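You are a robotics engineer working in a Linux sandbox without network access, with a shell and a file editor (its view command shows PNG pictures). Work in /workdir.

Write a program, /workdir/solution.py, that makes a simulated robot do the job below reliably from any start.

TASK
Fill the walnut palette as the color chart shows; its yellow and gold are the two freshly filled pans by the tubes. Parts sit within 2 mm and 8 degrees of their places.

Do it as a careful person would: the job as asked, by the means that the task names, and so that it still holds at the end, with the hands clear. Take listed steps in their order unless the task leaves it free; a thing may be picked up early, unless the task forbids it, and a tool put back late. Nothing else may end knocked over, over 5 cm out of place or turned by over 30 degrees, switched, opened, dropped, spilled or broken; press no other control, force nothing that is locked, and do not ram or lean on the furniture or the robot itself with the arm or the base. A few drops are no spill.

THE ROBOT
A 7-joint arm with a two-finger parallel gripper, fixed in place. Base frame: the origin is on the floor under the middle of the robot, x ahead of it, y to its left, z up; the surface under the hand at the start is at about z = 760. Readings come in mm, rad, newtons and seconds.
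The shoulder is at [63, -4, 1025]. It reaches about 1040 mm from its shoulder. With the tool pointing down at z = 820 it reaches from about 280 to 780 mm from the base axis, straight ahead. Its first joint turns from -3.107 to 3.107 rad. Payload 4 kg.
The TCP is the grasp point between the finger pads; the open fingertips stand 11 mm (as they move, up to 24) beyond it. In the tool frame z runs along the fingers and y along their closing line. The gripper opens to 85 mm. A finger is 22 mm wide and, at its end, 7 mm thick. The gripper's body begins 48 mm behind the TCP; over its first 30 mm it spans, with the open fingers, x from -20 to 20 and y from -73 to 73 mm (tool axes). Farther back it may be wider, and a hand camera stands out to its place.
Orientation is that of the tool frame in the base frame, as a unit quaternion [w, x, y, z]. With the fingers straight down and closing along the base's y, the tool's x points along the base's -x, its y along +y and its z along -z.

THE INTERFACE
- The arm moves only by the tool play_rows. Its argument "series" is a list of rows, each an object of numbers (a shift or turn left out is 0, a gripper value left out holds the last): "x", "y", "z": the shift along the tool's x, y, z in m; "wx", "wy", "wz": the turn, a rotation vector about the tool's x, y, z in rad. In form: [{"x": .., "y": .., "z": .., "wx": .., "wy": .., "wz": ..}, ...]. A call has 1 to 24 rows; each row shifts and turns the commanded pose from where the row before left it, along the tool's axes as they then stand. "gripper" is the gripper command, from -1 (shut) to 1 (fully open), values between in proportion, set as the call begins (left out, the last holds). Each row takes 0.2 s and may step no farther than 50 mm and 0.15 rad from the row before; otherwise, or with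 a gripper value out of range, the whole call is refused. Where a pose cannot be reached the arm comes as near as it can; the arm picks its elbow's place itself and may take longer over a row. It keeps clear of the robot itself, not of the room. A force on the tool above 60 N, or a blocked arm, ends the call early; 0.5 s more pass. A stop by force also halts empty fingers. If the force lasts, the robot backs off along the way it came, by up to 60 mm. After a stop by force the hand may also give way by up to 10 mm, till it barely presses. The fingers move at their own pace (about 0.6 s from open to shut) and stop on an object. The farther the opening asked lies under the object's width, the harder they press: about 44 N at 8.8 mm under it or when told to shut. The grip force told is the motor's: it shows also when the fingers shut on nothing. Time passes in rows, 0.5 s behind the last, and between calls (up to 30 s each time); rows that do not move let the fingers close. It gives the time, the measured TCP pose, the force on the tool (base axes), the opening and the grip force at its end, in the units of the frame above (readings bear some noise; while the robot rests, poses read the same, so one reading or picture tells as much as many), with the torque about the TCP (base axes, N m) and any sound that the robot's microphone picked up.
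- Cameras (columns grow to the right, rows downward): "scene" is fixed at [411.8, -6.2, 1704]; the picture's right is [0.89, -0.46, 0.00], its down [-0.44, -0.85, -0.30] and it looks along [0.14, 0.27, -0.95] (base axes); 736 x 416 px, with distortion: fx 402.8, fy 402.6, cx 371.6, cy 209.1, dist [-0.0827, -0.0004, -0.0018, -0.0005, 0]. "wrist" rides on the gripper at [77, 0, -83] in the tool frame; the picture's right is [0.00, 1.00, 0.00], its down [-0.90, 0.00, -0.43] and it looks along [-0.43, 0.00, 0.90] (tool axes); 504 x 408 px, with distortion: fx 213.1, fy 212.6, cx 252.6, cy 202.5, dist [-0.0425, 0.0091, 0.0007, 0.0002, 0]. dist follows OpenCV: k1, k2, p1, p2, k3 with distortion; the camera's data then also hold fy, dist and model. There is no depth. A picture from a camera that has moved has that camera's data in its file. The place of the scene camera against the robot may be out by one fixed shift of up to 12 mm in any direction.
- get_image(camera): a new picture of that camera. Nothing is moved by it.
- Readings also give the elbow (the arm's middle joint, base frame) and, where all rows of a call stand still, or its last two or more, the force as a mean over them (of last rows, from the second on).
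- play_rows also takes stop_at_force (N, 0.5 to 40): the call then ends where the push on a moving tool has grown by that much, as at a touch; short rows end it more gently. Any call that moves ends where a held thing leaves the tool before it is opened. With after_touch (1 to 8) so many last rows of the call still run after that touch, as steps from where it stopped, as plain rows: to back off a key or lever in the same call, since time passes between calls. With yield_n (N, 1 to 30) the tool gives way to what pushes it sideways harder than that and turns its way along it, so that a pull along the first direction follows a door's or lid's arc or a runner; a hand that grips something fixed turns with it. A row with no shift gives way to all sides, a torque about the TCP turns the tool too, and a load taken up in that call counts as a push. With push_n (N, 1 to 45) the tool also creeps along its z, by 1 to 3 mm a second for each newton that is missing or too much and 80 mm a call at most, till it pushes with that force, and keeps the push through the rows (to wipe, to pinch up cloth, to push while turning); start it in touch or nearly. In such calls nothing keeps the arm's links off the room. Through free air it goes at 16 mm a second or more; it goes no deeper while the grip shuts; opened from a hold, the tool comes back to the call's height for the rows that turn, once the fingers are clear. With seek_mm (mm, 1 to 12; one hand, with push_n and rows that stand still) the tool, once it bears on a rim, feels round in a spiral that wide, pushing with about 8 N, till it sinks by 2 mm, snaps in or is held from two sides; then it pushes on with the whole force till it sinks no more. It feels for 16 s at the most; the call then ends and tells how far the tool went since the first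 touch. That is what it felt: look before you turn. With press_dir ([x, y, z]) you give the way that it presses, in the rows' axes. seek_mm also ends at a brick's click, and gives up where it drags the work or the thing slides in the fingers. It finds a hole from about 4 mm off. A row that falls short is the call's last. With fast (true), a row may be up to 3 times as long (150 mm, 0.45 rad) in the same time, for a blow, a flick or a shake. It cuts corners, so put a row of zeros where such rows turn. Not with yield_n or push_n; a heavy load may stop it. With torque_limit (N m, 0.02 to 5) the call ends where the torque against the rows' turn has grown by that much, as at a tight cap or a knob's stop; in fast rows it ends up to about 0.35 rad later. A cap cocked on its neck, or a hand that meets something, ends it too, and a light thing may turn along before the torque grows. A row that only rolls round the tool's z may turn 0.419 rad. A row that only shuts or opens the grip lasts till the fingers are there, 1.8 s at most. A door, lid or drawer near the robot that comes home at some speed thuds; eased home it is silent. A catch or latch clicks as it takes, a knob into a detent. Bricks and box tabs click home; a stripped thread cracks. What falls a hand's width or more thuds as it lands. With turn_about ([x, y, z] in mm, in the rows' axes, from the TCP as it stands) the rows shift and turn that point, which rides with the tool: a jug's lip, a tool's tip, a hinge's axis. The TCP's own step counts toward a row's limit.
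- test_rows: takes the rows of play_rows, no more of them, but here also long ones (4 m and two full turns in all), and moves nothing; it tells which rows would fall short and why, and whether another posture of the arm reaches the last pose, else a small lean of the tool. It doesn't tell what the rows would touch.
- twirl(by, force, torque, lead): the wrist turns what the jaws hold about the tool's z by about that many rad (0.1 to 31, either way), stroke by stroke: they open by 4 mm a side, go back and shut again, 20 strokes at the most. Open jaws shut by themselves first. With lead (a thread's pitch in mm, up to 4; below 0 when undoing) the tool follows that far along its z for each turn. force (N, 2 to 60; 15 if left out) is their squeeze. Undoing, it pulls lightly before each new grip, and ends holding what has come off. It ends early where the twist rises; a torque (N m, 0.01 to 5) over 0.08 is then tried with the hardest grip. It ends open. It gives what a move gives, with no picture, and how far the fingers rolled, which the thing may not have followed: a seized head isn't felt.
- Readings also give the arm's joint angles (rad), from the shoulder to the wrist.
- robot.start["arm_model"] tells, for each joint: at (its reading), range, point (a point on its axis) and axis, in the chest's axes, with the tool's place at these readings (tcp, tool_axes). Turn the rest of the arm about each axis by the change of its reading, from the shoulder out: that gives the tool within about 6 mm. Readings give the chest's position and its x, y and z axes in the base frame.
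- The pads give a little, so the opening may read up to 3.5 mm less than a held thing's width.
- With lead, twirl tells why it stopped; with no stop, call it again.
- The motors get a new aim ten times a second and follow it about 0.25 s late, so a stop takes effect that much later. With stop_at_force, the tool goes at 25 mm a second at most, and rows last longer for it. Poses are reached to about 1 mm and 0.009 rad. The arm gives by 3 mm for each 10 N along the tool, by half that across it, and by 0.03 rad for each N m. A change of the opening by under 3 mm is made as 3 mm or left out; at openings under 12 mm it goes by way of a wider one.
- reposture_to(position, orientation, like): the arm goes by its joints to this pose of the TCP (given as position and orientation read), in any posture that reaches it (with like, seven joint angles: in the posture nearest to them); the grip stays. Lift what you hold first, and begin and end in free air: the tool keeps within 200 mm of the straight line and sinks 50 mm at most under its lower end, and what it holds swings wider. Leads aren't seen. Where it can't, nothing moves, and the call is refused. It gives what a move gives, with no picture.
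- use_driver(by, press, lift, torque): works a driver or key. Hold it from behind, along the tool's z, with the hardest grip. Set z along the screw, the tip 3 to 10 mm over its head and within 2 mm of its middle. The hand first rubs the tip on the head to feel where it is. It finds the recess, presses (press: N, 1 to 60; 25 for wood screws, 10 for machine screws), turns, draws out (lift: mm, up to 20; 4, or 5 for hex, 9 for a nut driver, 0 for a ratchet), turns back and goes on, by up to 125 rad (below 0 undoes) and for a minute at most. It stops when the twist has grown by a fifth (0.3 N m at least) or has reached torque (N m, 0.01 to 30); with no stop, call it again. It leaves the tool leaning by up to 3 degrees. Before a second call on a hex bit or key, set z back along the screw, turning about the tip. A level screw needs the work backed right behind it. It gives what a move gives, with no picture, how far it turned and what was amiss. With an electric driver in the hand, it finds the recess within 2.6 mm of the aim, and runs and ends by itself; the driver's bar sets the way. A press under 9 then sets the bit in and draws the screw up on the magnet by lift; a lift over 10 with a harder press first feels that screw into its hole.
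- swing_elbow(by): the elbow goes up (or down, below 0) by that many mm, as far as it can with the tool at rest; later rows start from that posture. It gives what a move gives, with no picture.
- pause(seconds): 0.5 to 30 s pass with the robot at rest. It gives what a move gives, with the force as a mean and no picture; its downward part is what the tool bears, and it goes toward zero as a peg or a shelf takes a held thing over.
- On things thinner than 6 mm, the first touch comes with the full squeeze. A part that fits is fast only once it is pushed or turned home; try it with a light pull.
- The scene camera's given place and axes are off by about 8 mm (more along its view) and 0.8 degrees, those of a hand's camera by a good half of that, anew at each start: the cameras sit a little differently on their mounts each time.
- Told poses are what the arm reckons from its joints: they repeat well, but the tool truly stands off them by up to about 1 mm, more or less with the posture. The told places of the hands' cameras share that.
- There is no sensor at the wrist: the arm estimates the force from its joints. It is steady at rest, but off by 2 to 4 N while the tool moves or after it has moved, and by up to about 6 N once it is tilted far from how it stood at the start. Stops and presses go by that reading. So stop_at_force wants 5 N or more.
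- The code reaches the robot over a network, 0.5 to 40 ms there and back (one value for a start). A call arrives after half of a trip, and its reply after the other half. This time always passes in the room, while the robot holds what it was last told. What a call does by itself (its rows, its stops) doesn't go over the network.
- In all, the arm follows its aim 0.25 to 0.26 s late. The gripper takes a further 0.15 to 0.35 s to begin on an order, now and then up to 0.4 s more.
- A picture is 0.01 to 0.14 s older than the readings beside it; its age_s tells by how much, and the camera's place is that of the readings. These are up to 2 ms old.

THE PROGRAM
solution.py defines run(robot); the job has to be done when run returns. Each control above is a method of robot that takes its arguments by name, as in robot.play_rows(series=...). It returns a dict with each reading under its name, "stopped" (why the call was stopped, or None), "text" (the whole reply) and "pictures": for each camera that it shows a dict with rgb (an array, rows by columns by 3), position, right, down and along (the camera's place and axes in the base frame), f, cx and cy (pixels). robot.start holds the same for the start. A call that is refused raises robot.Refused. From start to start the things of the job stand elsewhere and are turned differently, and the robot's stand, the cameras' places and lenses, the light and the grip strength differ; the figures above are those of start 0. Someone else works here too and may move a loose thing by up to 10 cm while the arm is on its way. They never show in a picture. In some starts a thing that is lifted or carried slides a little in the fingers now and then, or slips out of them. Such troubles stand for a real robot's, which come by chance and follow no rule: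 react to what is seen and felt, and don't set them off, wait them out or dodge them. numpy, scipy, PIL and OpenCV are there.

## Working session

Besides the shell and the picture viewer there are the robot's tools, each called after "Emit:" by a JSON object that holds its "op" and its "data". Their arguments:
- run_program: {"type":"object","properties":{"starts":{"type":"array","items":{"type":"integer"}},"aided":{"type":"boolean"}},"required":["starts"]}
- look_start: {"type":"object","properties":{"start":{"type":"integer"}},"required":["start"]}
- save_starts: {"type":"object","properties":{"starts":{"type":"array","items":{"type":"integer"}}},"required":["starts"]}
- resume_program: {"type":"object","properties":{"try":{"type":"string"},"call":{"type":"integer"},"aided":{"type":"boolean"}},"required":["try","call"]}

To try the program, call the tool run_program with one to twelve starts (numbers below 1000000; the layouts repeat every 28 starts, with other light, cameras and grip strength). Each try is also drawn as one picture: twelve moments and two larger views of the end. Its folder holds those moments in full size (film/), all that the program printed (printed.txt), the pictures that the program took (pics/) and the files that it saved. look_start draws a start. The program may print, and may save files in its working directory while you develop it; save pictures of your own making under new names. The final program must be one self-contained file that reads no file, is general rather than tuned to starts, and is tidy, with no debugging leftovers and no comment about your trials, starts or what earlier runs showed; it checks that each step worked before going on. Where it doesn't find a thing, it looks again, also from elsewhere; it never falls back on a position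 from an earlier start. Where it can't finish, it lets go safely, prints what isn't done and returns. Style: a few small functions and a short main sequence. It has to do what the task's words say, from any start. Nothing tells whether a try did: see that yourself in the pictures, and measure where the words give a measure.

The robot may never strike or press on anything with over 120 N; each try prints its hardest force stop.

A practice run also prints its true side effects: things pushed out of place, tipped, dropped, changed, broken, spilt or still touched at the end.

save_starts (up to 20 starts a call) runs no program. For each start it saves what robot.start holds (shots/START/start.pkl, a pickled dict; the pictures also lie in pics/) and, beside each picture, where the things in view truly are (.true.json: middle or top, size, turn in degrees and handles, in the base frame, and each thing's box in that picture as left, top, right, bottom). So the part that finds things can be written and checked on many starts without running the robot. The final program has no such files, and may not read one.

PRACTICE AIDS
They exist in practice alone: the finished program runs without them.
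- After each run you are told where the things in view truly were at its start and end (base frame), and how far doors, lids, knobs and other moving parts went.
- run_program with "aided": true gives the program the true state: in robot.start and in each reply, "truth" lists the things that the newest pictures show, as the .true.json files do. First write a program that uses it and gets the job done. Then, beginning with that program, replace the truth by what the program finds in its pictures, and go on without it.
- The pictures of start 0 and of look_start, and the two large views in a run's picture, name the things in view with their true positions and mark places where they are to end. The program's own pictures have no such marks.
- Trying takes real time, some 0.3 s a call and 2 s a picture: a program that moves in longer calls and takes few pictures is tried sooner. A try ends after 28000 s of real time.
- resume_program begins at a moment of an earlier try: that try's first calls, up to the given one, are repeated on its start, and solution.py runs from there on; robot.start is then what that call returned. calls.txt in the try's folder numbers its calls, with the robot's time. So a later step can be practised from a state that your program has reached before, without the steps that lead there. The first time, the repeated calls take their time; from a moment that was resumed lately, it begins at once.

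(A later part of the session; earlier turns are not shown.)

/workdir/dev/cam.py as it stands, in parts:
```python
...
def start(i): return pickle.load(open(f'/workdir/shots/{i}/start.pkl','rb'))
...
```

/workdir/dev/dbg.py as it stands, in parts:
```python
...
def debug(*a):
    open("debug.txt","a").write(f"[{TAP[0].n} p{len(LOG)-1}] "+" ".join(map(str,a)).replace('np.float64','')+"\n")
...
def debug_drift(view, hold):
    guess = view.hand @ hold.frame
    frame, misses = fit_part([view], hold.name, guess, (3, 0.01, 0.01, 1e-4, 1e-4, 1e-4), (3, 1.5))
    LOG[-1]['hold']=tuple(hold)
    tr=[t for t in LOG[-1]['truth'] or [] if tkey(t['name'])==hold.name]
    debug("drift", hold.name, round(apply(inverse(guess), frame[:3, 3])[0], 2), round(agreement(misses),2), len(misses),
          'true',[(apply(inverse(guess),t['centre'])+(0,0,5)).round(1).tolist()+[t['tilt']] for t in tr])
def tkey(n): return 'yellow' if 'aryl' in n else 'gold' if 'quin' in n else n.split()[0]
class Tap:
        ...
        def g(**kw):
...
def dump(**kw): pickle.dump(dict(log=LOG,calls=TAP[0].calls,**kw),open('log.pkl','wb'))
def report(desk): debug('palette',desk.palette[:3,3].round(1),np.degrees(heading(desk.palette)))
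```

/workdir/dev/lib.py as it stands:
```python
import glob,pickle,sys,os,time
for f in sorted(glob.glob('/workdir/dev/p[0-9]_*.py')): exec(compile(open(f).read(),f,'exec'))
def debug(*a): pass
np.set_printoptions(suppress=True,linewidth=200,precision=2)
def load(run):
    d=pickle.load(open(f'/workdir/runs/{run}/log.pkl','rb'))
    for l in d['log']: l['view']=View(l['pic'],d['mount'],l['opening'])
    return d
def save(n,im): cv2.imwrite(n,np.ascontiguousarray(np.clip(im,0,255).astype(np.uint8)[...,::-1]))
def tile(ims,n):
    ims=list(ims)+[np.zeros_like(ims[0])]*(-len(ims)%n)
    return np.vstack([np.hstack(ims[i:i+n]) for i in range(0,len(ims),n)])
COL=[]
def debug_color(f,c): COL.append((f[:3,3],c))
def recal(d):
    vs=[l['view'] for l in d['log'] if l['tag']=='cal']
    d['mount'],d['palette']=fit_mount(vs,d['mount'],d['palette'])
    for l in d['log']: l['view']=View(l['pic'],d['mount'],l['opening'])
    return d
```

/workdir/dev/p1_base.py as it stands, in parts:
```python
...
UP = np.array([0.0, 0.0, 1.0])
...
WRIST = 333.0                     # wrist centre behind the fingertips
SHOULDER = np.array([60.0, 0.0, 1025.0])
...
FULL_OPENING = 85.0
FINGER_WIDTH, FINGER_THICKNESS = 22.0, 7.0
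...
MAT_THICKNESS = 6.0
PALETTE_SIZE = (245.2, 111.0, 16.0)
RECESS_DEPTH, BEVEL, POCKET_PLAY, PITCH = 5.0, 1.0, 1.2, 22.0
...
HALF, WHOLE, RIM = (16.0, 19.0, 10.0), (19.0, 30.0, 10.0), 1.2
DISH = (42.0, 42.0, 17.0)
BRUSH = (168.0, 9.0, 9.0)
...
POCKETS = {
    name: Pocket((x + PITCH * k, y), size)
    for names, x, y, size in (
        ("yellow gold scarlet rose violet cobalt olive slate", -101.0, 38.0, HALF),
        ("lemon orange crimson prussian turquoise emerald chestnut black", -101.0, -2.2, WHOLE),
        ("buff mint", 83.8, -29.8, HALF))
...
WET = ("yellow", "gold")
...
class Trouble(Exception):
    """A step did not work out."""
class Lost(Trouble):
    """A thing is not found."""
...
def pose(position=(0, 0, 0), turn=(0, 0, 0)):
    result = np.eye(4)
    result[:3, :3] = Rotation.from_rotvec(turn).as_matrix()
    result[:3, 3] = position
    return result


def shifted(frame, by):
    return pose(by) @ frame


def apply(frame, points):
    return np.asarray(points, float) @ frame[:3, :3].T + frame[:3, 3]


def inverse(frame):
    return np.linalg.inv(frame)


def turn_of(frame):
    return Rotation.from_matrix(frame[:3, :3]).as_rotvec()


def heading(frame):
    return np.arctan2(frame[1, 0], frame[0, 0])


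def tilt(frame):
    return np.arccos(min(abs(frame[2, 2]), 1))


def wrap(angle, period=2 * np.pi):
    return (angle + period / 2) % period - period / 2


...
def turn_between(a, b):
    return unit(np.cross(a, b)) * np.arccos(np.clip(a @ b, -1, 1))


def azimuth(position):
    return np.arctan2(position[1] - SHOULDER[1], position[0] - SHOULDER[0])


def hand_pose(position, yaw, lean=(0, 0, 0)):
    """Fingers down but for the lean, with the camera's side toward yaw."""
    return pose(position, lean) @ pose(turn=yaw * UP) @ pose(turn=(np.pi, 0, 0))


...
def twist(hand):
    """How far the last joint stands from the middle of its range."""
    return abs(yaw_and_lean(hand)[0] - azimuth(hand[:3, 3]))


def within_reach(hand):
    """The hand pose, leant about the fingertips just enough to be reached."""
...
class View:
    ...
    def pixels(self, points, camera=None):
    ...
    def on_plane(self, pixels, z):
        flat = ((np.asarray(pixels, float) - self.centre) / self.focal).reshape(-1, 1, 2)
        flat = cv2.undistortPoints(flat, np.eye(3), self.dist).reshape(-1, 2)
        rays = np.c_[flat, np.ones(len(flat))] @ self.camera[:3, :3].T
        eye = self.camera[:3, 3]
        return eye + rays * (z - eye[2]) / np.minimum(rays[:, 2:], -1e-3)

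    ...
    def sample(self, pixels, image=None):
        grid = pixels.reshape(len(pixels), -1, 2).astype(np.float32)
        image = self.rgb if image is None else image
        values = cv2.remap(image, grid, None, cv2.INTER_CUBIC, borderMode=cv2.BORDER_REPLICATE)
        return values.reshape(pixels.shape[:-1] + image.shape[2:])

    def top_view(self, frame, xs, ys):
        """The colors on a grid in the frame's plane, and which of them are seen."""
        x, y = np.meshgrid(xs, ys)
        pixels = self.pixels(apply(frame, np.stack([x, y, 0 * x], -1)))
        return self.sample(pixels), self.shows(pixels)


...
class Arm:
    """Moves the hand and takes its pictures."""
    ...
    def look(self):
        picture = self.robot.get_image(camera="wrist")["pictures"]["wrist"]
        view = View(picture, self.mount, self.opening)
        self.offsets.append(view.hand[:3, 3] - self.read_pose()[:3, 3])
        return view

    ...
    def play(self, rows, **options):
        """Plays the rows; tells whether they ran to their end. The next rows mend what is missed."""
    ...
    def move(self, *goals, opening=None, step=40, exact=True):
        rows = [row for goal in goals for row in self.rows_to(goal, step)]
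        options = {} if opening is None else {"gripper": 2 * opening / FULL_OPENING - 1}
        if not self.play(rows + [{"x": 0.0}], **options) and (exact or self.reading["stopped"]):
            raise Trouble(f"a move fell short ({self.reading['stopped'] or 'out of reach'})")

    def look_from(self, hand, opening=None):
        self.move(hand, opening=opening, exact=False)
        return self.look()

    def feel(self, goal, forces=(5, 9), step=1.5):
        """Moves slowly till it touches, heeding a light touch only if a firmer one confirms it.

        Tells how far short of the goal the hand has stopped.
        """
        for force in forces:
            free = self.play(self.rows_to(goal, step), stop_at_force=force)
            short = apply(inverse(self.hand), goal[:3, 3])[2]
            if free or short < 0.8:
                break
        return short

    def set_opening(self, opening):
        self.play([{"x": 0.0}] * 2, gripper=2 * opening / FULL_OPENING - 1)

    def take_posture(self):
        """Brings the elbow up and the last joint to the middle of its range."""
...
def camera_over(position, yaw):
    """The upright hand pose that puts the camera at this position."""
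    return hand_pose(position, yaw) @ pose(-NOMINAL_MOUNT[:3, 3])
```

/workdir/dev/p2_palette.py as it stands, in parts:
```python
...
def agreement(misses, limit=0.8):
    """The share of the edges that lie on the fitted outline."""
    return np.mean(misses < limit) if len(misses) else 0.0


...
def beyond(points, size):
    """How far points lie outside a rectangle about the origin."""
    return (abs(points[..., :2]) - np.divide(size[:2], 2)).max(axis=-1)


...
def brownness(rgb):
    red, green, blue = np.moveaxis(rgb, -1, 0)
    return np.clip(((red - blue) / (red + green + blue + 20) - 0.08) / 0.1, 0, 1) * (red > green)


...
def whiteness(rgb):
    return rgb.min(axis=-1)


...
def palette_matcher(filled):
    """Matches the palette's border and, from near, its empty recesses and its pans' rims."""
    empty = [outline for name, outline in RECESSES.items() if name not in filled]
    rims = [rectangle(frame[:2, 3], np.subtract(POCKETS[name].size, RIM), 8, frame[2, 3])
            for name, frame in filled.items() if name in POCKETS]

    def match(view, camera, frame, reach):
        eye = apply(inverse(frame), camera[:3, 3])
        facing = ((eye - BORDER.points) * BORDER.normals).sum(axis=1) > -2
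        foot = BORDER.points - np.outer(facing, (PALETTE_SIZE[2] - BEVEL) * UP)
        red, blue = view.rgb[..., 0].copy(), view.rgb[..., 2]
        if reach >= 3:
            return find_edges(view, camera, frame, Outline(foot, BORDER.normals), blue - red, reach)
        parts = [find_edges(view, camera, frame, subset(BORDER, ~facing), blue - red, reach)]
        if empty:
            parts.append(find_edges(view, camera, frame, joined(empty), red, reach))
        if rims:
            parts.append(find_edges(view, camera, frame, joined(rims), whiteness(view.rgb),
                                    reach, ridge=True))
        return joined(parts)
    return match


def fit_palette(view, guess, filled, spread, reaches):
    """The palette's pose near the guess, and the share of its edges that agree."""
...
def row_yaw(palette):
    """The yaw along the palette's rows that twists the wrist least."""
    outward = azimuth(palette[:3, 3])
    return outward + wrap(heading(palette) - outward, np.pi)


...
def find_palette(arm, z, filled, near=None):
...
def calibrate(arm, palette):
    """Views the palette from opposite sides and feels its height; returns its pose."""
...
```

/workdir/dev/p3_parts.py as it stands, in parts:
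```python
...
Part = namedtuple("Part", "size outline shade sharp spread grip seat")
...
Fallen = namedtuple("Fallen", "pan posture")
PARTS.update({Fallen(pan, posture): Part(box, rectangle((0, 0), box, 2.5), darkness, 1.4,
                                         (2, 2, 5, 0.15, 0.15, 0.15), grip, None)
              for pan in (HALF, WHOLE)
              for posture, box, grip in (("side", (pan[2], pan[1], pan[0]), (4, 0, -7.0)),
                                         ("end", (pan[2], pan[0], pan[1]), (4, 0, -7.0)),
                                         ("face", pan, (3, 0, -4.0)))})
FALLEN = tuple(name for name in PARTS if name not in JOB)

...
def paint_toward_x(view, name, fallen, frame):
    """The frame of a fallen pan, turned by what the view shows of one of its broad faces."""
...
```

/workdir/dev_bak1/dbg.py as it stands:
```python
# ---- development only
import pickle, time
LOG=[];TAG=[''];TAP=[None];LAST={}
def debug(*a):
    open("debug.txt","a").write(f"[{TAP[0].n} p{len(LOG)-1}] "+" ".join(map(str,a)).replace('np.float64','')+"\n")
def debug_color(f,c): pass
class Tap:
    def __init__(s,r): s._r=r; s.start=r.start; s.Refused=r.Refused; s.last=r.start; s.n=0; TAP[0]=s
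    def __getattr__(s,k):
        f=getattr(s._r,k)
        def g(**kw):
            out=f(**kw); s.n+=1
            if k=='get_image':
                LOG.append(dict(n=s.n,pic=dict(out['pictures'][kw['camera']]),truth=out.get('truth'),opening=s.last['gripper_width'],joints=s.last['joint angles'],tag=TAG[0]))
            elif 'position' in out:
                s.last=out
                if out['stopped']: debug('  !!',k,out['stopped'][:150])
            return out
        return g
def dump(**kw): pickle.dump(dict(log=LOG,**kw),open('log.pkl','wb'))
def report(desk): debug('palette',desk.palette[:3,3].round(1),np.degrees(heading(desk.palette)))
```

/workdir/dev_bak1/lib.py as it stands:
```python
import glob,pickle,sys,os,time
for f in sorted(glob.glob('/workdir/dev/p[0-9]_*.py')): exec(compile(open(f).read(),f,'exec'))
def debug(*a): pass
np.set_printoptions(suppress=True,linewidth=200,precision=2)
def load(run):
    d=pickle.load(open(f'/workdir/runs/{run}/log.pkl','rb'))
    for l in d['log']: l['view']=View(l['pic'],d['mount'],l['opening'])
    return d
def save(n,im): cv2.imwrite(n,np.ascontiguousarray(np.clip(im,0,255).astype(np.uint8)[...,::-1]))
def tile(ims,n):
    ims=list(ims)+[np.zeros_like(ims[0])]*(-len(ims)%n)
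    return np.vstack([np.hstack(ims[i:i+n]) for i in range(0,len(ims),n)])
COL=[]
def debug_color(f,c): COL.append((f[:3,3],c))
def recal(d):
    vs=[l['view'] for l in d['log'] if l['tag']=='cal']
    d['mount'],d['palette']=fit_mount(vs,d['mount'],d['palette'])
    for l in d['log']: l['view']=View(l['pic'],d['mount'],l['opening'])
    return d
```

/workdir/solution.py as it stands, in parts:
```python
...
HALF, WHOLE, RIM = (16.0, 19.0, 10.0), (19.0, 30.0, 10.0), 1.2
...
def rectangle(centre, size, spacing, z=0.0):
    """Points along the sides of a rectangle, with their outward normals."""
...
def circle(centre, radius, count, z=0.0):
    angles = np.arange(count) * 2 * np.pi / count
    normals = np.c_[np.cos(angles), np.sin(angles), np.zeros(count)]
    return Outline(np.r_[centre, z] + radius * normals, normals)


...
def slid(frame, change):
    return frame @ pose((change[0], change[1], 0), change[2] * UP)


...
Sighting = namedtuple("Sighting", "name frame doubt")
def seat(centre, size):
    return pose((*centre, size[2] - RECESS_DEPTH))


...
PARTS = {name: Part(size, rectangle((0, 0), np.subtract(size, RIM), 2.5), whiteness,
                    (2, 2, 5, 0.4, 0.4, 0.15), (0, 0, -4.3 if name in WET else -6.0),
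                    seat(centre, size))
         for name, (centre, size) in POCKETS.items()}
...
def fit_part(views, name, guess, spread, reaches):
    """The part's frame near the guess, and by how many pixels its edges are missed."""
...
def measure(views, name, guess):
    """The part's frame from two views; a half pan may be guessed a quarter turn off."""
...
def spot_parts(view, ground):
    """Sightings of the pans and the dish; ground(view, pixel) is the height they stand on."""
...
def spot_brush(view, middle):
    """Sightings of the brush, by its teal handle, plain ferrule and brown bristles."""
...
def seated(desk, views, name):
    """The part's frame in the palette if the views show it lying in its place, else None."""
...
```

```bash
cd /workdir/dev; python3 - <<'E'
import pickle,glob
f=sorted(glob.glob('/workdir/shots/*/start.pkl'))[0]
d=pickle.load(open(f,'rb'))
print(str(d['arm_model'])[:1200])
E
cat > p4_job.py <<'E'
# ---------------------------------------------------------------- what is known of the desk

CARRY = 20.0                      # the fingertips travel this high above the palette
VIEW_OPENING, CLEARANCE = 58.0, 7.0
SPARE_PLACES = ((-185.0, -30.0), (185.0, -30.0))
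SURVEY = ((-220, -85), (0, -85), (220, -85), (220, 35), (0, 35), (-220, 35),
          (-190, 160), (0, 160), (190, 160))


class Desk:
    """The palette's pose, the parts seated in it, the one held, and where the others were seen."""

    def __init__(self, arm, palette):
        self.arm = arm
        self.palette = palette
        self.filled = {}              # the frames of the seated parts, in the palette's frame
        self.hold = None
        self.handled = {}             # where the hand last had to do with a part
        self.sightings = []
        self.surveys = 0

    @property
    def mat(self):
        return self.palette[2, 3] - PALETTE_SIZE[2]

    def ground(self, view, pixel):
        """The height of what a pan that shows at this pixel stands on."""
        top = self.palette[2, 3] - RECESS_DEPTH / 2
        point = apply(inverse(self.palette), view.on_plane(pixel, top + HALF[2])[0])
        return top if beyond(point, PALETTE_SIZE) < 0 else self.mat

    def carried(self, hand):
        """The hand at the height where it, and what it holds, pass over everything."""
        z = self.palette[2, 3] + CARRY
        if self.hold:
            part = PARTS[self.hold.shape]
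            z += max(part.size[2] + part.grip[2] - 4, 0)
        return shifted(hand, (z - hand[2, 3]) * UP)

    def over(self, u, v, height, turn=0.0):
        """The hand that has the camera over this point of the palette's frame."""
        yaw = heading(self.palette) + np.pi / 2 + turn
        return camera_over(apply(self.palette, (u, v, height)), yaw)

    def follow_palette(self, view, least=0.55):
        covered = {self.hold.name: None} if self.hold else {}
        palette, share = fit_palette(view, self.palette, self.filled | covered, 1.5, (2.9, 1.5, 1))
        debug("follow", palette[:2, 3].round(1), np.degrees(heading(palette)).round(2), round(share, 2))
        if share < least:
            raise Trouble("the palette is not where it was")
        self.palette = palette

    def check_palette(self):
        try:
            self.follow_palette(self.arm.look_from(self.over(0, 45, 170), FULL_OPENING), 0.75)
        except Trouble:
            self.palette = find_palette(self.arm, self.palette[2, 3], self.filled,
                                        near=self.palette[:3, 3])

    def loose_parts(self, view):
        """Sightings of parts, but for those that are known to be seated."""
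        seats = [self.palette @ frame for frame in self.filled.values()]
        return [sighting for sighting in spot_parts(view, self.ground)
                if all(apart(sighting.frame, place) > 8 for place in seats)]

    def survey(self):
        """Looks over the whole work area, each time from somewhat other places."""
        spread, height, turn = ((1, 150, 0), (1.2, 185, 0.3), (1.1, 165, -0.3))[self.surveys % 3]
        self.surveys += 1
        self.sightings = []
        for u, v in SURVEY:
            view = self.arm.look_from(self.over(spread * u, v, height, turn), FULL_OPENING)
            self.sightings += self.loose_parts(view)
            if "brush" not in self.filled and v < 100:
                self.sightings += spot_brush(view, self.palette @ pose((spread * u, v, -5)))
        if "brush" not in self.filled:
            view = self.arm.look_from(self.over(0, 10, 280, turn))
            self.sightings += spot_brush(view, shifted(self.palette, -5 * UP))

    def likeliest(self, name, sightings=None):
        """The best sighting of a part, or of a fallen pan near where it was handled."""
        def doubt(sighting):
            if sighting.name == name:
                return sighting.doubt
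            if sighting.name in FALLEN and sighting.name.pan == PARTS[name].size:
                away = apart(sighting.frame, self.handled[name]) if name in self.handled else np.inf
                return sighting.doubt + away / 40 if away < 100 else np.inf
            return np.inf

        best = min(self.sightings if sightings is None else sightings, key=doubt, default=None)
        return best if best is not None and doubt(best) < np.inf else None

    def forget(self, sighting):
        """Drops a sighting and those like it."""
        self.sightings = [other for other in self.sightings if other.name != sighting.name
                          or apart(other.frame, sighting.frame) > 15]

    def note(self, name, frame):
        """Remembers where the hand has left a part."""
        self.handled[name] = frame
        self.sightings = [Sighting(name, frame, 0.0)] + [
            other for other in self.sightings if other.name != name and other.name not in FALLEN]


def facing_outward(frame, name):
    """The yaw along the part's x that twists the wrist least."""
    return azimuth(frame[:3, 3]) if name == "dish" else row_yaw(frame)


def sight(desk, name):
    """Goes to look straight down on a part; returns that view and its sighting there."""
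    surveys = desk.surveys
    for _ in range(8):
        while desk.likeliest(name) is None and desk.surveys < surveys + 2:
            desk.check_palette()
            desk.survey()
        guess = desk.likeliest(name)
        if guess is None:
            break
        desk.forget(guess)
        above = apply(guess.frame, (PARTS[name].grip[0], 0, 0))
        above[2] = desk.palette[2, 3] + 130
        view = desk.arm.look_from(camera_over(above, facing_outward(guess.frame, name))
                                  @ pose((25, 0, 0)), VIEW_OPENING)
        sighting = guess if name == "brush" else desk.likeliest(name, desk.loose_parts(view))
        debug("sight", name, sighting and (sighting.name, round(sighting.doubt, 1), (sighting.frame[:2, 3] - guess.frame[:2, 3]).round()))
        if sighting is not None:
            if apart(sighting.frame, guess.frame) < 25:
                return view, sighting
            desk.sightings.append(sighting._replace(doubt=0.0))
    raise Lost("it is not to be seen")


def levelled(desk, shape, frame):
    """A frame that is nearly level is made so, and put on the mat or desk if it is near them."""
    size = PARTS[shape].size
    if tilt(frame) * max(size) > 0.55 * MAT_THICKNESS and shape not in FALLEN:
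        return frame
    x, y, z = frame[:3, 3]
    for ground in (desk.mat, desk.mat - MAT_THICKNESS):
        if abs(ground + size[2] - z) < 2:
            z = ground + size[2]
    return pose((x, y, z), heading(frame) * UP)


def locate(desk, name):
    """Measures a part from above and from where the hand stands over it.

    Returns the view from above, the shape as which the part lies, and its frame.
    """
    above, (shape, guess, _) = sight(desk, name)
    over = hand_pose(apply(guess, PARTS[name].grip), facing_outward(guess, name))
    aslant = desk.arm.look_from(desk.carried(over))
    frame = levelled(desk, shape, measure([above, aslant], shape, guess))
    if shape in FALLEN:
        frame = paint_toward_x(aslant, name, shape, frame)
    return above, shape, frame


# ---------------------------------------------------------------- gripping

# frame is the part's frame, turned so that the fingers close along its y: in the base
# frame for a Grip, in the hand's for a Hold. A square grip lets the part go into its
# place, or a fallen pan be tipped over, as it is held.
Grip = namedtuple("Grip", "shape hand frame turn width square cost")
Hold = namedtuple("Hold", "name shape frame turn width")

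FINGERS_DOWN = pose(turn=(np.pi, 0, 0))
MOST_TWIST = 2.9
TIPPING, HEAD_START = 0.96, 0.42  # the hand's lean as it tips a pan, and as it takes one face down


def clutter(desk, view, shape, frame, points):
    """How surely another thing stands at each of these points near a part."""
    part = PARTS[shape]
    local, in_palette = apply(inverse(frame), points), apply(inverse(desk.palette), points)
    on_palette = beyond(in_palette, PALETTE_SIZE) < 0
    found = 1.0 * (on_palette & (in_palette[..., 2] < -3))
    if shape != "brush":
        white = np.median(whiteness(view.sample(view.pixels(apply(frame, part.outline.points)))))
        tops = np.concatenate([points[..., :2], np.full_like(points[..., 2:], frame[2, 3])], -1)
        colors = view.sample(view.pixels(tops))
        others = np.clip((whiteness(colors) / white - 0.7) / 0.15, 0, 1)
        others += 0.3 * brownness(colors) * (beyond(in_palette, PALETTE_SIZE) > 5)
        own = (np.linalg.norm(local[..., :2], axis=-1) - DISH[0] / 2 if shape == "dish"
               else beyond(local, part.size))
        found += others * (own > 2)
        brush = desk.likeliest("brush")
        if brush is not None and "brush" not in desk.filled:
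            found += beyond(apply(inverse(brush.frame), points), (BRUSH[0], 22)) < 0
    return found


def finger_room(width):
    """Points of the hand's frame that the fingertips need free, with a margin."""
    across = width / 2 + np.arange(0.5, CLEARANCE / 2 + FINGER_THICKNESS + 2)
    along = np.arange(-FINGER_WIDTH / 2 - 1.5, FINGER_WIDTH / 2 + 2)
    x, y = np.meshgrid(along, np.r_[-across, across])
    return np.stack([x, y, 0 * x], -1)


def seating_turn(name):
    """A pan or the dish goes in with the camera toward the palette's middle."""
    return np.pi * (PARTS[name].seat[0, 3] > -10)


def roomy_shifts(desk, name):
    """The shifts of the fingers on a pan that keep them clear of the pans seated beside it."""
    x, y = PARTS[name].seat[:2, 3]
    beside = [pocket for other, pocket in POCKETS.items()
              if other in desk.filled and pocket.centre[1] == y]
    gaps = {shift: min([3.0] + [abs(pocket.centre[0] - x - shift * np.cos(seating_turn(name)))
                                - (pocket.size[0] + FINGER_WIDTH) / 2 for pocket in beside])
            for shift in (0, -2, 2, -4, 4)}
    return [shift for shift, gap in gaps.items() if gap > max(gaps.values()) - 0.5]


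def gripping_hand(shape, frame, turn, shift):
    """The hand for a grip so turned and shifted; it follows the part's tilt across the fingers."""
    turned = frame @ pose(PARTS[shape].grip) @ pose(turn=turn * UP)
    tips = apply(turned, (shift, 0, 0))
    roll = np.clip(np.arcsin(turned[2, 1]), -0.4, 0.4)
    pitch = HEAD_START * (shape in FALLEN and shape.posture == "face" and turn == 0)
    yaw = wrap(np.arctan2(-turned[0, 1], turned[1, 1]) - azimuth(tips))
    yaw = azimuth(tips) + np.clip(yaw, -MOST_TWIST, MOST_TWIST)
    return within_reach(pose(tips, yaw * UP) @ pose(turn=(roll, pitch, 0)) @ FINGERS_DOWN)


def grips(desk, view, shape, frame):
    """The ways to grip a part, each with what speaks against it."""
    steps = {"brush": 2, "dish": 16}.get(shape, 4)
    for turn in np.arange(steps) * 2 * np.pi / steps:
        crosswise = steps == 4 and abs(np.sin(turn)) > 0.5
        turned, width = frame @ pose(turn=turn * UP), PARTS[shape].size[0 if crosswise else 1]
        for shift in (0, -2, 2, -4, 4, -7, 7) if steps == 4 else (0,):
            hand = gripping_hand(shape, frame, turn, shift)
            if shape in FALLEN:
                square = turn == shift == 0
            else:
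                square = (not crosswise and max(tilt(hand), tilt(frame)) < np.radians(2.5)
                          and shift in roomy_shifts(desk, shape))
            blocked = clutter(desk, view, shape, frame, apply(hand, finger_room(width))).sum()
            cost = (blocked + 12 * (not square) + 150 * turned[2, 1] ** 2 + abs(shift)
                    + 2 * twist(hand) + 100 * (twist(hand) > 2.6 and shape not in FALLEN))
            yield Grip(shape, hand, turned, turn, width, square, cost)


def choose_grip(desk, view, shape, frame, failed):
    """The best grip, shunning those that are like the ones that failed."""
    def cost(grip):
        likes = [max(1 - apart(grip.hand, hand) / 16, 0) for hand in failed
                 if abs(grip.hand[:3, 1] @ hand[:3, 1]) > 0.95]
        return grip.cost + 20 * sum(likes)

    grip = min(grips(desk, view, shape, frame), key=cost)
    debug("grip", shape, round(grip.turn, 1), apply(inverse(grip.frame), grip.hand[:3, 3]).round(1), grip.square, round(grip.cost), round(np.degrees(tilt(grip.hand))))
    return grip


def holding(arm, width):
    return width - 4 < arm.opening < width + 3


def pick(desk, name, grip):
    """Grips a part where it lies and lifts it."""
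    arm = desk.arm
    depth = -PARTS[grip.shape].grip[2] + FINGER_WIDTH / 2 * np.sin(tilt(grip.hand))
    arm.move(desk.carried(grip.hand @ pose(-(depth + 9) * UP)), opening=grip.width + CLEARANCE)
    arm.move(grip.hand @ pose(-(depth + 9) * UP), step=10)
    arm.move(grip.hand @ pose(-(depth + 3.5) * UP), step=4)
    desk.note(name, grip.frame @ pose(turn=-grip.turn * UP))
    short = arm.feel(grip.hand)
    if short > 2.5:
        debug("touched", short)
        raise Trouble("the fingers met something on their way down")
    if short > 0.8:
        arm.move(arm.hand @ pose(-0.8 * UP))
    arm.set_opening(max(grip.width - 10, 0))
    held = inverse(arm.hand) @ grip.frame
    debug("held", held[:3, 3].round(1), round(arm.opening, 1))
    if not holding(arm, grip.width):
        raise Trouble("the fingers did not close on it")
    desk.hold = Hold(name, grip.shape, shifted(held, (0, -held[1, 3], 0)), grip.turn, grip.width)
    arm.move(desk.carried(arm.hand), step=12)


def let_go(desk):
    """Eases the fingers open and lifts them clear."""
    arm, hold = desk.arm, desk.hold
    if hold:
        part = arm.hand @ hold.frame @ pose(turn=-hold.turn * UP)
        desk.note(hold.name, pose(part[:3, 3], heading(part) * UP))
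    desk.hold, opening = None, arm.opening
    for wider in (3.2, CLEARANCE):
        arm.set_opening(min(opening + wider, FULL_OPENING))
    arm.move(desk.carried(arm.hand), step=10, exact=False)


# ---------------------------------------------------------------- putting down

def spare_place(desk, lean):
    """The middle of the roomiest patch of bare mat at the nearer end of the palette."""
    for u, v in sorted(SPARE_PLACES, key=lambda place: apart(
            desk.palette @ pose((*place, 0)), desk.arm.hand)):
        upright = desk.over(u, v + 20, 132)
        tips = np.maximum(upright[:3, 3], desk.carried(upright)[:3, 3])
        desk.arm.move(hand_pose(tips, heading(upright), lean), step=20, exact=False)
        middle = desk.palette @ pose((u, v, -10))
        grid = np.arange(-70.0, 71)
        rgb, seen = desk.arm.look().top_view(middle, grid, grid)
        rgb = cv2.GaussianBlur(rgb, (0, 0), 1)
        plain = np.ptp(rgb, axis=-1) < 0.3 * rgb.max(axis=-1)
        step = cv2.morphologyEx(whiteness(rgb), cv2.MORPH_GRADIENT, np.ones((5, 5)))
        bare = np.pad(seen & plain & (step < 0.3 * whiteness(rgb)), 1)
        room = cv2.distanceTransform(np.uint8(bare), cv2.DIST_L2, 5)[1:-1, 1:-1]
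        row, column = np.unravel_index(room.argmax(), room.shape)
        debug("spare", room.max(), u + grid[column], v + grid[row])
        if room.max() > 25:
            break
    return np.r_[apply(middle, (grid[column], grid[row], 0))[:2], desk.mat]


def tipping_hand(place, yaw):
    """The hand leant far over, camera up, as near to this yaw as leaves the arm room."""
    def merit(turn):
        wrist = apply(hands[turn], (0, 0, -WRIST))
        return min(np.linalg.norm(wrist - SHOULDER), 360) - 10 * abs(turn)

    hands = {turn: hand_pose(place, yaw + turn) @ pose(turn=(0, TIPPING, 0))
             for turn in np.radians(np.arange(-90, 91, 15))}
    return hands[max(hands, key=merit)]


def set_down(desk, tip=False):
    """Lays the held part on a bare patch of the mat, level or tipped over, to be gripped anew."""
    arm, hold, size = desk.arm, desk.hold, PARTS[desk.hold.shape].size
    yaw = heading(desk.palette) + np.pi / 2
    lean = turn_between((hand_pose((0, 0, 0), yaw) @ hold.frame)[:3, 2], UP)
    lean *= 0 if tip else min(1, 0.3 / (np.linalg.norm(lean) + 1e-9))
    place = spare_place(desk, lean)
    hand = tipping_hand(place, yaw) if tip else hand_pose(place, yaw, lean)
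    corners = np.array([(x, y, -1) for x in (-0.5, 0.5) for y in (-0.5, 0.5)]) * size
    if hold.width != size[1]:
        corners = corners[:, (1, 0, 2)]
    hand = shifted(hand, (desk.mat - 1 - apply(hand @ hold.frame, corners)[:, 2].min()) * UP)
    arm.move(desk.carried(hand), shifted(hand, 10 * UP), step=15)
    short = arm.feel(hand) if not tip else arm.feel(hand)
    debug("down", round(short, 1), arm.hand[:3, 3].round(1), np.round(arm.reading["joint angles"], 1))
    let_go(desk)


def seating_hand(desk):
    """The hand that has the held part in its place."""
    hold = desk.hold
    turn = hold.turn if hold.name == "brush" else seating_turn(hold.name)
    return desk.palette @ PARTS[hold.name].seat @ pose(turn=turn * UP) @ inverse(hold.frame)


def insert(desk):
    """Lowers the held part into its place."""
    arm = desk.arm
    for _ in range(2):
        arm.move(desk.carried(seating_hand(desk)), step=15 if desk.hold.name in WET else 35)
        view = arm.look()
        desk.follow_palette(view)
        debug_drift(view, desk.hold)
        home = seating_hand(desk)
        for height in (12, 7.5):
            arm.move(shifted(home, height * UP), step=5)
        goal = shifted(home, max(desk.palette[2, 3] - home[2, 3], -1) * UP)
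        short = arm.feel(goal)
        debug("insert", desk.hold.name, (goal[:3, 3] - arm.hand[:3, 3]).round(1), round(arm.hand[2, 3] - home[2, 3], 1), np.round(arm.reading["wrist_force"]))
        if min(short, arm.hand[2, 3] - home[2, 3]) < 1.5:
            return
        arm.move(desk.carried(goal), step=8)
    raise Trouble("it does not go into its place")


def in_place(desk, name, frame):
    """Whether a part with this frame lies in its place."""
    off = inverse(desk.palette @ PARTS[name].seat) @ frame
    turn = {"dish": 0, "brush": wrap(heading(off))}.get(name, wrap(heading(off), np.pi))
    return (abs(off[:3, 3]) < (2, 2, 2.5)).all() and max(abs(turn), tilt(off)) < np.radians(7)


def seen_seated(desk, view, name):
    """Whether the view shows a part in its place; if so, it is put down as filled."""
    frame, misses = fit_part([view], name, desk.palette @ PARTS[name].seat,
                             (2, 2, 0.7, 1e-4, 1e-4, 0.05), (3, 1.5, 1.5 * PARTS[name].sharp))
    debug("seated", name, (inverse(desk.palette @ PARTS[name].seat) @ frame)[:3, 3].round(1), round(agreement(misses, 1), 2), len(misses))
    if agreement(misses, 1) < 0.8 or not in_place(desk, name, frame):
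        return False
    desk.filled[name] = inverse(desk.palette) @ frame
    return True


# ---------------------------------------------------------------- the job

def attempt(desk, name, failed):
    """Moves a part once: into its place if it can be gripped squarely, else onto the mat."""
    view, shape, frame = locate(desk, name)
    if shape == name and in_place(desk, name, frame):
        desk.filled[name] = PARTS[name].seat
        return
    grip = choose_grip(desk, view, shape, frame, failed)
    failed.append(grip.hand)
    pick(desk, name, grip)
    failed.pop()
    if shape != name or not grip.square:
        set_down(desk, tip=grip.square)
        return
    insert(desk)
    let_go(desk)
    desk.note(name, desk.palette @ PARTS[name].seat)
    view = desk.arm.look_from(desk.carried(desk.arm.hand), FULL_OPENING)
    desk.follow_palette(view)
    seen_seated(desk, view, name)


def free_hand(desk):
    """Puts down what the hand still holds, and lifts it clear."""
    arm = desk.arm
    arm.play([{"x": 0.0}] * 2)
    if desk.hold and holding(arm, desk.hold.width):
        arm.move(desk.carried(arm.hand), step=12, exact=False)
        set_down(desk)
    else:
        let_go(desk)


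def fill(desk, name):
    """Works on one part till it is seen in its place, or the attempts are used up."""
    failed = []
    for _ in range(9):
        try:
            if desk.hold:
                free_hand(desk)
            attempt(desk, name, failed)
        except Lost as trouble:
            print(f"{name}: {trouble}")
            return
        except Trouble as trouble:
            print(f"{name}: {trouble}")
            debug("TROUBLE", name, trouble)
            recover(desk)
        if name in desk.filled:
            return


def recover(desk):
    """Frees the hand, also if the part slips on the way, and makes sure of the palette's place."""
    try:
        free_hand(desk)
    except Trouble:
        free_hand(desk)
    desk.check_palette()


def next_part(desk, names):
    """Half pans first, beginning with those on the spare places; then all in the chart's order.

    So no whole pan has to go between two others, where the fingers barely fit.
    """
    def urgency(name):
        sighting = desk.likeliest(name)
        if PARTS[name].size != HALF or sighting is None:
            return np.inf
        return min(apart(sighting.frame, desk.palette @ pose((*place, 0))) for place in SPARE_PLACES)
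    return min(names, key=urgency)


def fill_all(desk):
    names = [name for name in JOB if name not in desk.filled]
    while names:
        name = next_part(desk, names)
        names.remove(name)
        fill(desk, name)


def inspect(desk):
    """Looks along the palette and strikes off the parts that are not seen in their places."""
    desk.check_palette()
    unchecked = list(desk.filled)
    for u in (-110, -45, 20, 85):
        view = desk.arm.look_from(desk.over(u, 50, 130), FULL_OPENING)
        desk.follow_palette(view, 0)
        unchecked = [name for name in unchecked
                     if abs(u - PARTS[name].seat[0, 3]) > 66 or not seen_seated(desk, view, name)]
    for name in unchecked:
        del desk.filled[name]
        desk.note(name, desk.palette @ PARTS[name].seat)
E
python3 - <<'E'
s=open('/workdir/dev/p4_job.py').read()
s=s.replace("    short = arm.feel(hand) if not tip else arm.feel(hand)\n","    short = arm.feel(hand)\n")
s=s.replace("""            if desk.hold:
                free_hand(desk)
            attempt""","""            attempt""")
open('/workdir/dev/p4_job.py','w').write(s)
s=open('/workdir/dev/p1_base.py').read()
s=s.replace('''def turn_of(frame):''','''def apart(a, b):
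    """The level distance between two poses."""
    return np.linalg.norm(a[:2, 3] - b[:2, 3])


def turn_of(frame):''')
s=s.replace('''        Tells how far short of the goal the hand has stopped.
''','''        Tells how far above the goal the hand has stopped.
''').replace("short = apply(inverse(self.hand), goal[:3, 3])[2]","short = self.hand[2, 3] - goal[2, 3]")
open('/workdir/dev/p1_base.py','w').write(s)
s=open('/workdir/dev/p2_palette.py').read()
s=s.replace("for name, frame in filled.items() if name in POCKETS]","for name, frame in filled.items() if name in POCKETS and frame is not None]")
open('/workdir/dev/p2_palette.py','w').write(s)
s=open('/workdir/dev/dbg.py').read()
s=s.replace("round(agreement(misses),2)","round(agreement(misses,1),2)").replace("LOG[-1]['hold']=tuple(hold)","LOG[-1]['hold']=(hold.name,hold.frame)")
open('/workdir/dev/dbg.py','w').write(s)
E
cat > t_job.py <<'E'
def run(robot):
    t0=time.time()
    robot=Tap(robot);arm=Arm(robot);desk=None
    try:
        arm.take_posture()
        desk=Desk(arm,calibrate(arm,find_palette(arm,782.,{})))
        desk.survey()
        for r in range(3):
            fill_all(desk)
            inspect(desk)
            print('missing',[n for n in JOB if n not in desk.filled],round(time.time()-t0))
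            if len(desk.filled)==len(JOB): break
        report(desk)
    finally:
        dump(mount=arm.mount,palette=desk and desk.palette)
E
python3 - <<'E'
exec(open('/workdir/dev/lib.py').read())
d=load('014_start25')
open('/workdir/dev/t_res.py','w').write(f'''
def run(robot):
    robot=Tap(robot);arm=Arm(robot);arm.mount=np.array({d['mount'].tolist()})
    desk=Desk(arm,np.array({d['palette'].tolist()}))
    desk.filled={{n:PARTS[n].seat for n in JOB if PARTS[n].size==HALF or n in ('lemon','orange','crimson')}}
    try:
        arm.look()
        desk.note('prussian',pose((302,354,800)))
        recover(desk)
        fill(desk,'prussian')
        print(list(desk.filled)[-1])
    finally:
        dump(mount=arm.mount,palette=desk.palette)
''')
E
cat p[0-9]_*.py dbg.py t_res.py > ../solution.py; python3 -m pyflakes ../solution.py
```

```text
{'at': [0.70023, 0.45518, -0.0267, 1.23569, 0.01204, 1.45072, 2.41554], 'range': [[-3.05433, 3.05433], [-2.19911, 2.19911], [-3.05433, 3.05433], [0.03491, 2.53073], [-3.05433, 3.05433], [-2.04204, 2.04204], [-3.05433, 3.05433]], 'point': [[60.0, 0.0, -128.4], [63.5, -4.1, 0.0], [138.3, 50.6, 189.0], [204.8, 115.0, 378.0], [355.3, 257.1, 353.2], [433.9, 327.0, 340.5], [433.8, 327.1, 173.1]], 'axis': [[0.0, 0.0, 1.0], [-0.6444, 0.7647, 0.0], [-0.3361, -0.2833, -0.8982], [-0.6626, 0.7489, 0.0118], [-0.7427, -0.6589, 0.1195], [-0.6637, 0.748, -0.0002], [-0.0003, 0.0, 1.0]], 'slides': [False, False, False, False, False, False, False], 'tcp': [433.9, 327.1, 31.0], 'tool_axes': [[-1.0, 0.0004, -0.0003], [0.0004, 1.0, 0.0], [0.0003, 0.0, -1.0]]}
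python3.13: No module named pyflakes
```

Emit:
{"op": "resume_program", "data": {"try": "014_start25", "call": 380, "aided": true}}

```text
start 25: the program ran to its end; ended at 584 s after 45 calls; force stops 0; side effects: none; picture: runs/015_start25/film.png
truly, at the start (base frame, mm): arylide yellow deep half pan middle [538.0, 301.0, 765.0], turned -67.0 degrees; quinacridone gold half pan middle [477.0, 401.0, 765.0], turned 15.0 degrees; scarlet half pan middle [615.0, 163.0, 771.0], turned 142.0 degrees; rose half pan middle [282.0, 360.0, 771.0], turned 42.0 degrees; violet half pan middle [651.0, 34.0, 769.0], turned -120.0 degrees; cobalt half pan middle [457.0, 45.0, 771.0], turned -159.0 degrees; olive half pan middle [283.0, 411.0, 771.0], turned 136.0 degrees; slate half pan middle [266.0, 247.0, 771.0], turned 109.0 degrees; lemon whole pan middle [604.0, 38.0, 771.0], turned 48.0 degrees; orange whole pan middle [327.0, 405.0, 771.0], turned 42.0 degrees; crimson whole pan middle [540.0, 102.0, 771.0], turned 48.0 degrees; prussian whole pan middle [250.0, 392.0, 771.0], turned 38.0 degrees; turquoise whole pan middle [515.0, -29.0, 771.0], turned -102.0 degrees; emerald whole pan middle [199.0, 286.0, 771.0], turned 0.0 degrees; chestnut whole pan middle [359.0, 373.0, 771.0], turned 36.0 degrees; black whole pan middle [572.0, 70.0, 771.0], turned 54.0 degrees
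truly, at the end (base frame, mm): arylide yellow deep half pan middle [405.0, 336.0, 782.0], turned -134.0 degrees; quinacridone gold half pan middle [421.0, 320.0, 782.0], turned -135.0 degrees; scarlet half pan middle [436.0, 305.0, 782.0], turned 45.0 degrees; rose half pan middle [451.0, 290.0, 782.0], turned -135.0 degrees; violet half pan middle [468.0, 274.0, 782.0], turned -135.0 degrees; cobalt half pan middle [483.0, 259.0, 782.0], turned 46.0 degrees; olive half pan middle [499.0, 242.0, 782.0], turned -135.0 degrees; slate half pan middle [515.0, 227.0, 782.0], turned -135.0 degrees; lemon whole pan middle [377.0, 308.0, 782.0], turned 45.0 degrees; orange whole pan middle [392.0, 292.0, 782.0], turned -134.0 degrees; crimson whole pan middle [408.0, 277.0, 782.0], turned 46.0 degrees; prussian whole pan middle [423.0, 260.0, 782.0], turned -135.0 degrees; turquoise whole pan middle [515.0, -30.0, 771.0], turned -102.0 degrees; emerald whole pan middle [199.0, 286.0, 771.0], turned 0.0 degrees; chestnut whole pan middle [359.0, 373.0, 771.0], turned 36.0 degrees; black whole pan middle [572.0, 70.0, 771.0], turned 54.0 degrees
prussian: a move fell short (stopped in row 7: the held thing left the tool; the commanded pose is now the measured one)
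prussian
```

```bash
cd /workdir/dev; cut -c1-170 ../runs/015_start25/debug.txt; cat > /tmp/s11.py <<'E'
exec(open('/workdir/dev/lib.py').read())
d=load(sys.argv[1])
ii=[int(a) for a in sys.argv[2:]]
save('/tmp/a.png',tile([d['log'][i]['view'].rgb for i in ii],3))
E
python3 /tmp/s11.py 015_start25 2 3 4 5 6 7
```

```text
[7 p1] follow [449.7 238.6] -44.9 0.87
[9 p2] sight prussian (Fallen(pan=(19.0, 30.0, 10.0), posture='side'), (5.3), array([-14.,  -6.]))
[11 p3] measure Fallen(pan=(19.0, 30.0, 10.0), posture='side') [287.5 348.6 784. ] 8.7 1.0 64
[11 p3] face [1.01 1.   0.99] False
[11 p3] grip Fallen(pan=(19.0, 30.0, 10.0), posture='side') 1.6 [-7. -4. -7.] False 38 0
[16 p3] held [ 6.6 -3.6 -6.8] 10.5
[18 p3]   !! play_rows stopped in row 7: the held thing left the tool; the commanded pose is now the measured one
[18 p3] TROUBLE prussian a move fell short (stopped in row 7: the held thing left the tool; the commanded pose is now the measured one)
[24 p4] follow [449.6 238.6] -44.94 0.89
[26 p5] sight prussian ('prussian', (1.2), array([-2., 20.]))
[28 p6] measure prussian [265.9 340.5 775.9] 0.5 1.0 72
[28 p6] grip prussian 0.0 [ 2. -0. -6.] True 4 0
[33 p6] held [-1.5  0.1 -6. ] 30.0
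[37 p7] follow [450.  238.2] -45.03 0.78
[37 p7] drift prussian -1.03 0.0 14 true [[-0.4, -0.7, 0.5, 0]]
[40 p7] insert prussian [-0.2 -0.   0.2] 0.7 [-1.  1.  4.]
[45 p8] follow [449.5 238.2] -44.97 0.79
[45 p8] seated prussian [ 0.4 -0.2  0.5] 1.0 36
```

View /tmp/a.png

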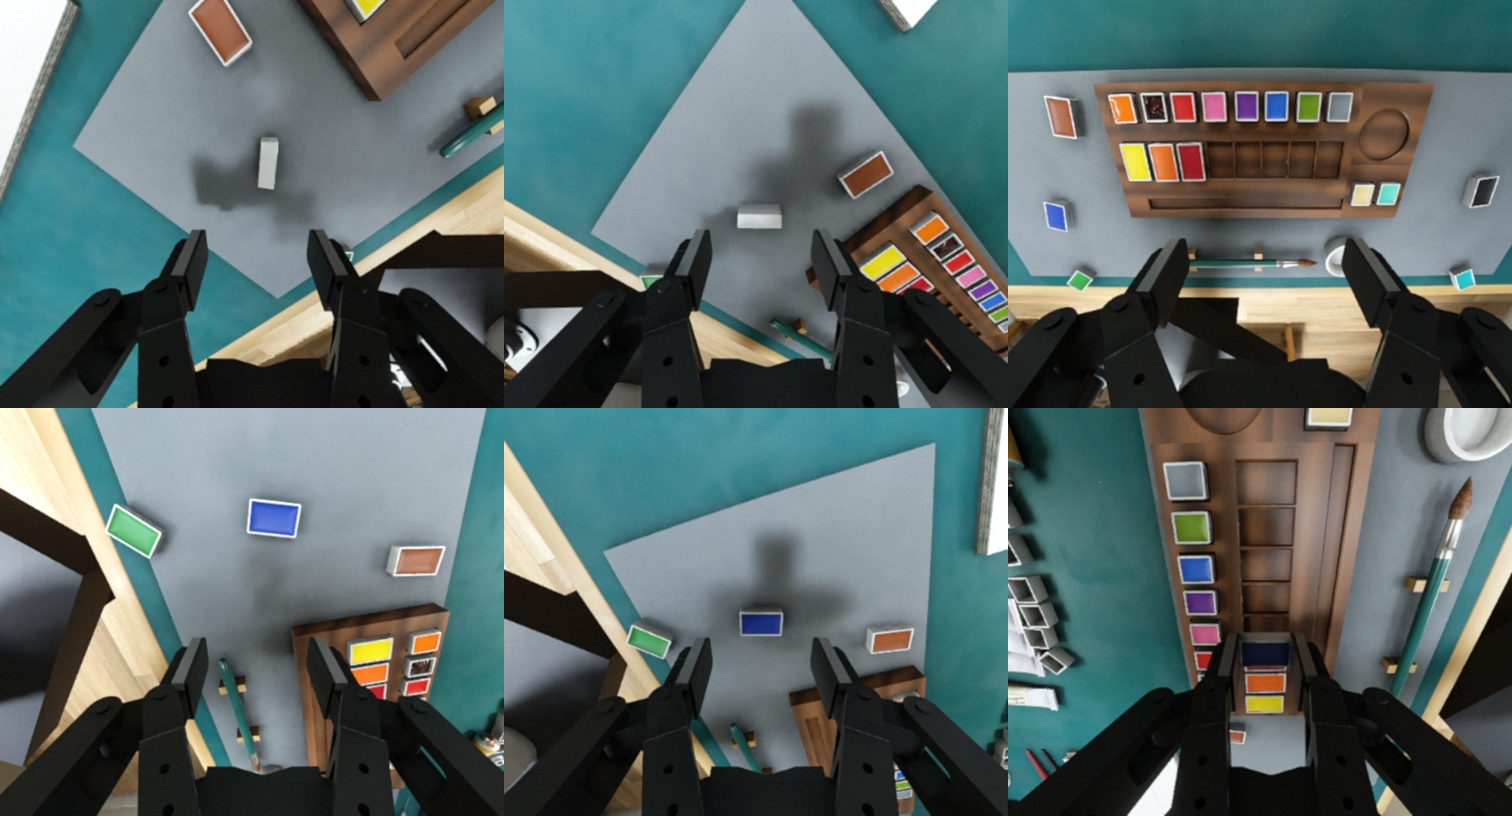

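```bash
cd /workdir/dev; python3 - <<'E'
s=open('p3_parts.py').read()
old=s[s.index('PARTS.update({Fallen'):s.index('FALLEN = tuple')]
new='''PARTS.update({Fallen(pan, posture): Part(box, rectangle((0, 0), box, 2.5), darkness, 1.4,
                                         (2, 2, 5, 0.15, 0.15, 0.15), (0, 0, -depth), None)
              for pan in (HALF, WHOLE)
              for posture, box, depth in (("side", (pan[2], pan[1], pan[0]), 7),
                                          ("end", (pan[2], pan[0], pan[1]), 7), ("face", pan, 4.2))})
'''
s=s.replace(old,new)
open('p3_parts.py','w').write(s)
s=open('p4_job.py').read()
s=s.replace("square = turn == shift == 0","square = (turn, shift) == (0, 4)")
old=s[s.index('        white = np.median(whiteness(view.sample(view.pixels(apply(frame, part.outline'):s.index('        others += 0.3')]
new='''        def white_at(places):
            return np.median(whiteness(view.sample(view.pixels(apply(frame, places)))))

        rim = part.outline.points - part.outline.normals * (shape not in POCKETS)
        white = max(white_at(rim), 1.8 * white_at(circle((0, 0), 45, 60).points))
        tops = np.concatenate([points[..., :2], np.full_like(points[..., 2:], frame[2, 3])], -1)
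        colors = view.sample(view.pixels(tops))
        others = np.clip((whiteness(colors) / white - 0.7) / 0.15, 0, 1)
'''
s=s.replace(old,new)
open('p4_job.py','w').write(s)
E
cat > t_top.py <<'E'

def topple(desk,name,flip=False):
    view,shape,frame=locate(desk,name)
    if shape==name:
        shape=Fallen(PARTS[name].size,'face')
        if abs(wrap(heading(frame)-azimuth(frame[:3,3])))>np.pi/2: frame=slid(frame,(0,0,np.pi))
    else: frame=slid(frame,(0,0,np.pi))
    grip=[g for g in grips(desk,view,shape,frame) if g.square][0]
    pick(desk,name,grip); set_down(desk,tip=True)
def run(robot):
    robot=Tap(robot);arm=Arm(robot);desk=None
    try:
        arm.take_posture()
        desk=Desk(arm,calibrate(arm,find_palette(arm,782.,{})))
        desk.survey()
        for name,n in (('rose',1),('black',1),('crimson',2),('slate',2)):
            try:
                for k in range(n): topple(desk,name)
            except Trouble as t: print('topple',name,t); recover(desk)
            debug('TOPPLED',name,[(t['centre'],t['tilt']) for t in TAP[0].last.get('truth') or [] if tkey(t['name'])==name])
            fill(desk,name)
        print(list(desk.filled))
    finally:
        dump(mount=arm.mount,palette=desk and desk.palette)
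E
cat p[0-9]_*.py dbg.py t_top.py > ../solution.py
```

```text
(no output)
```

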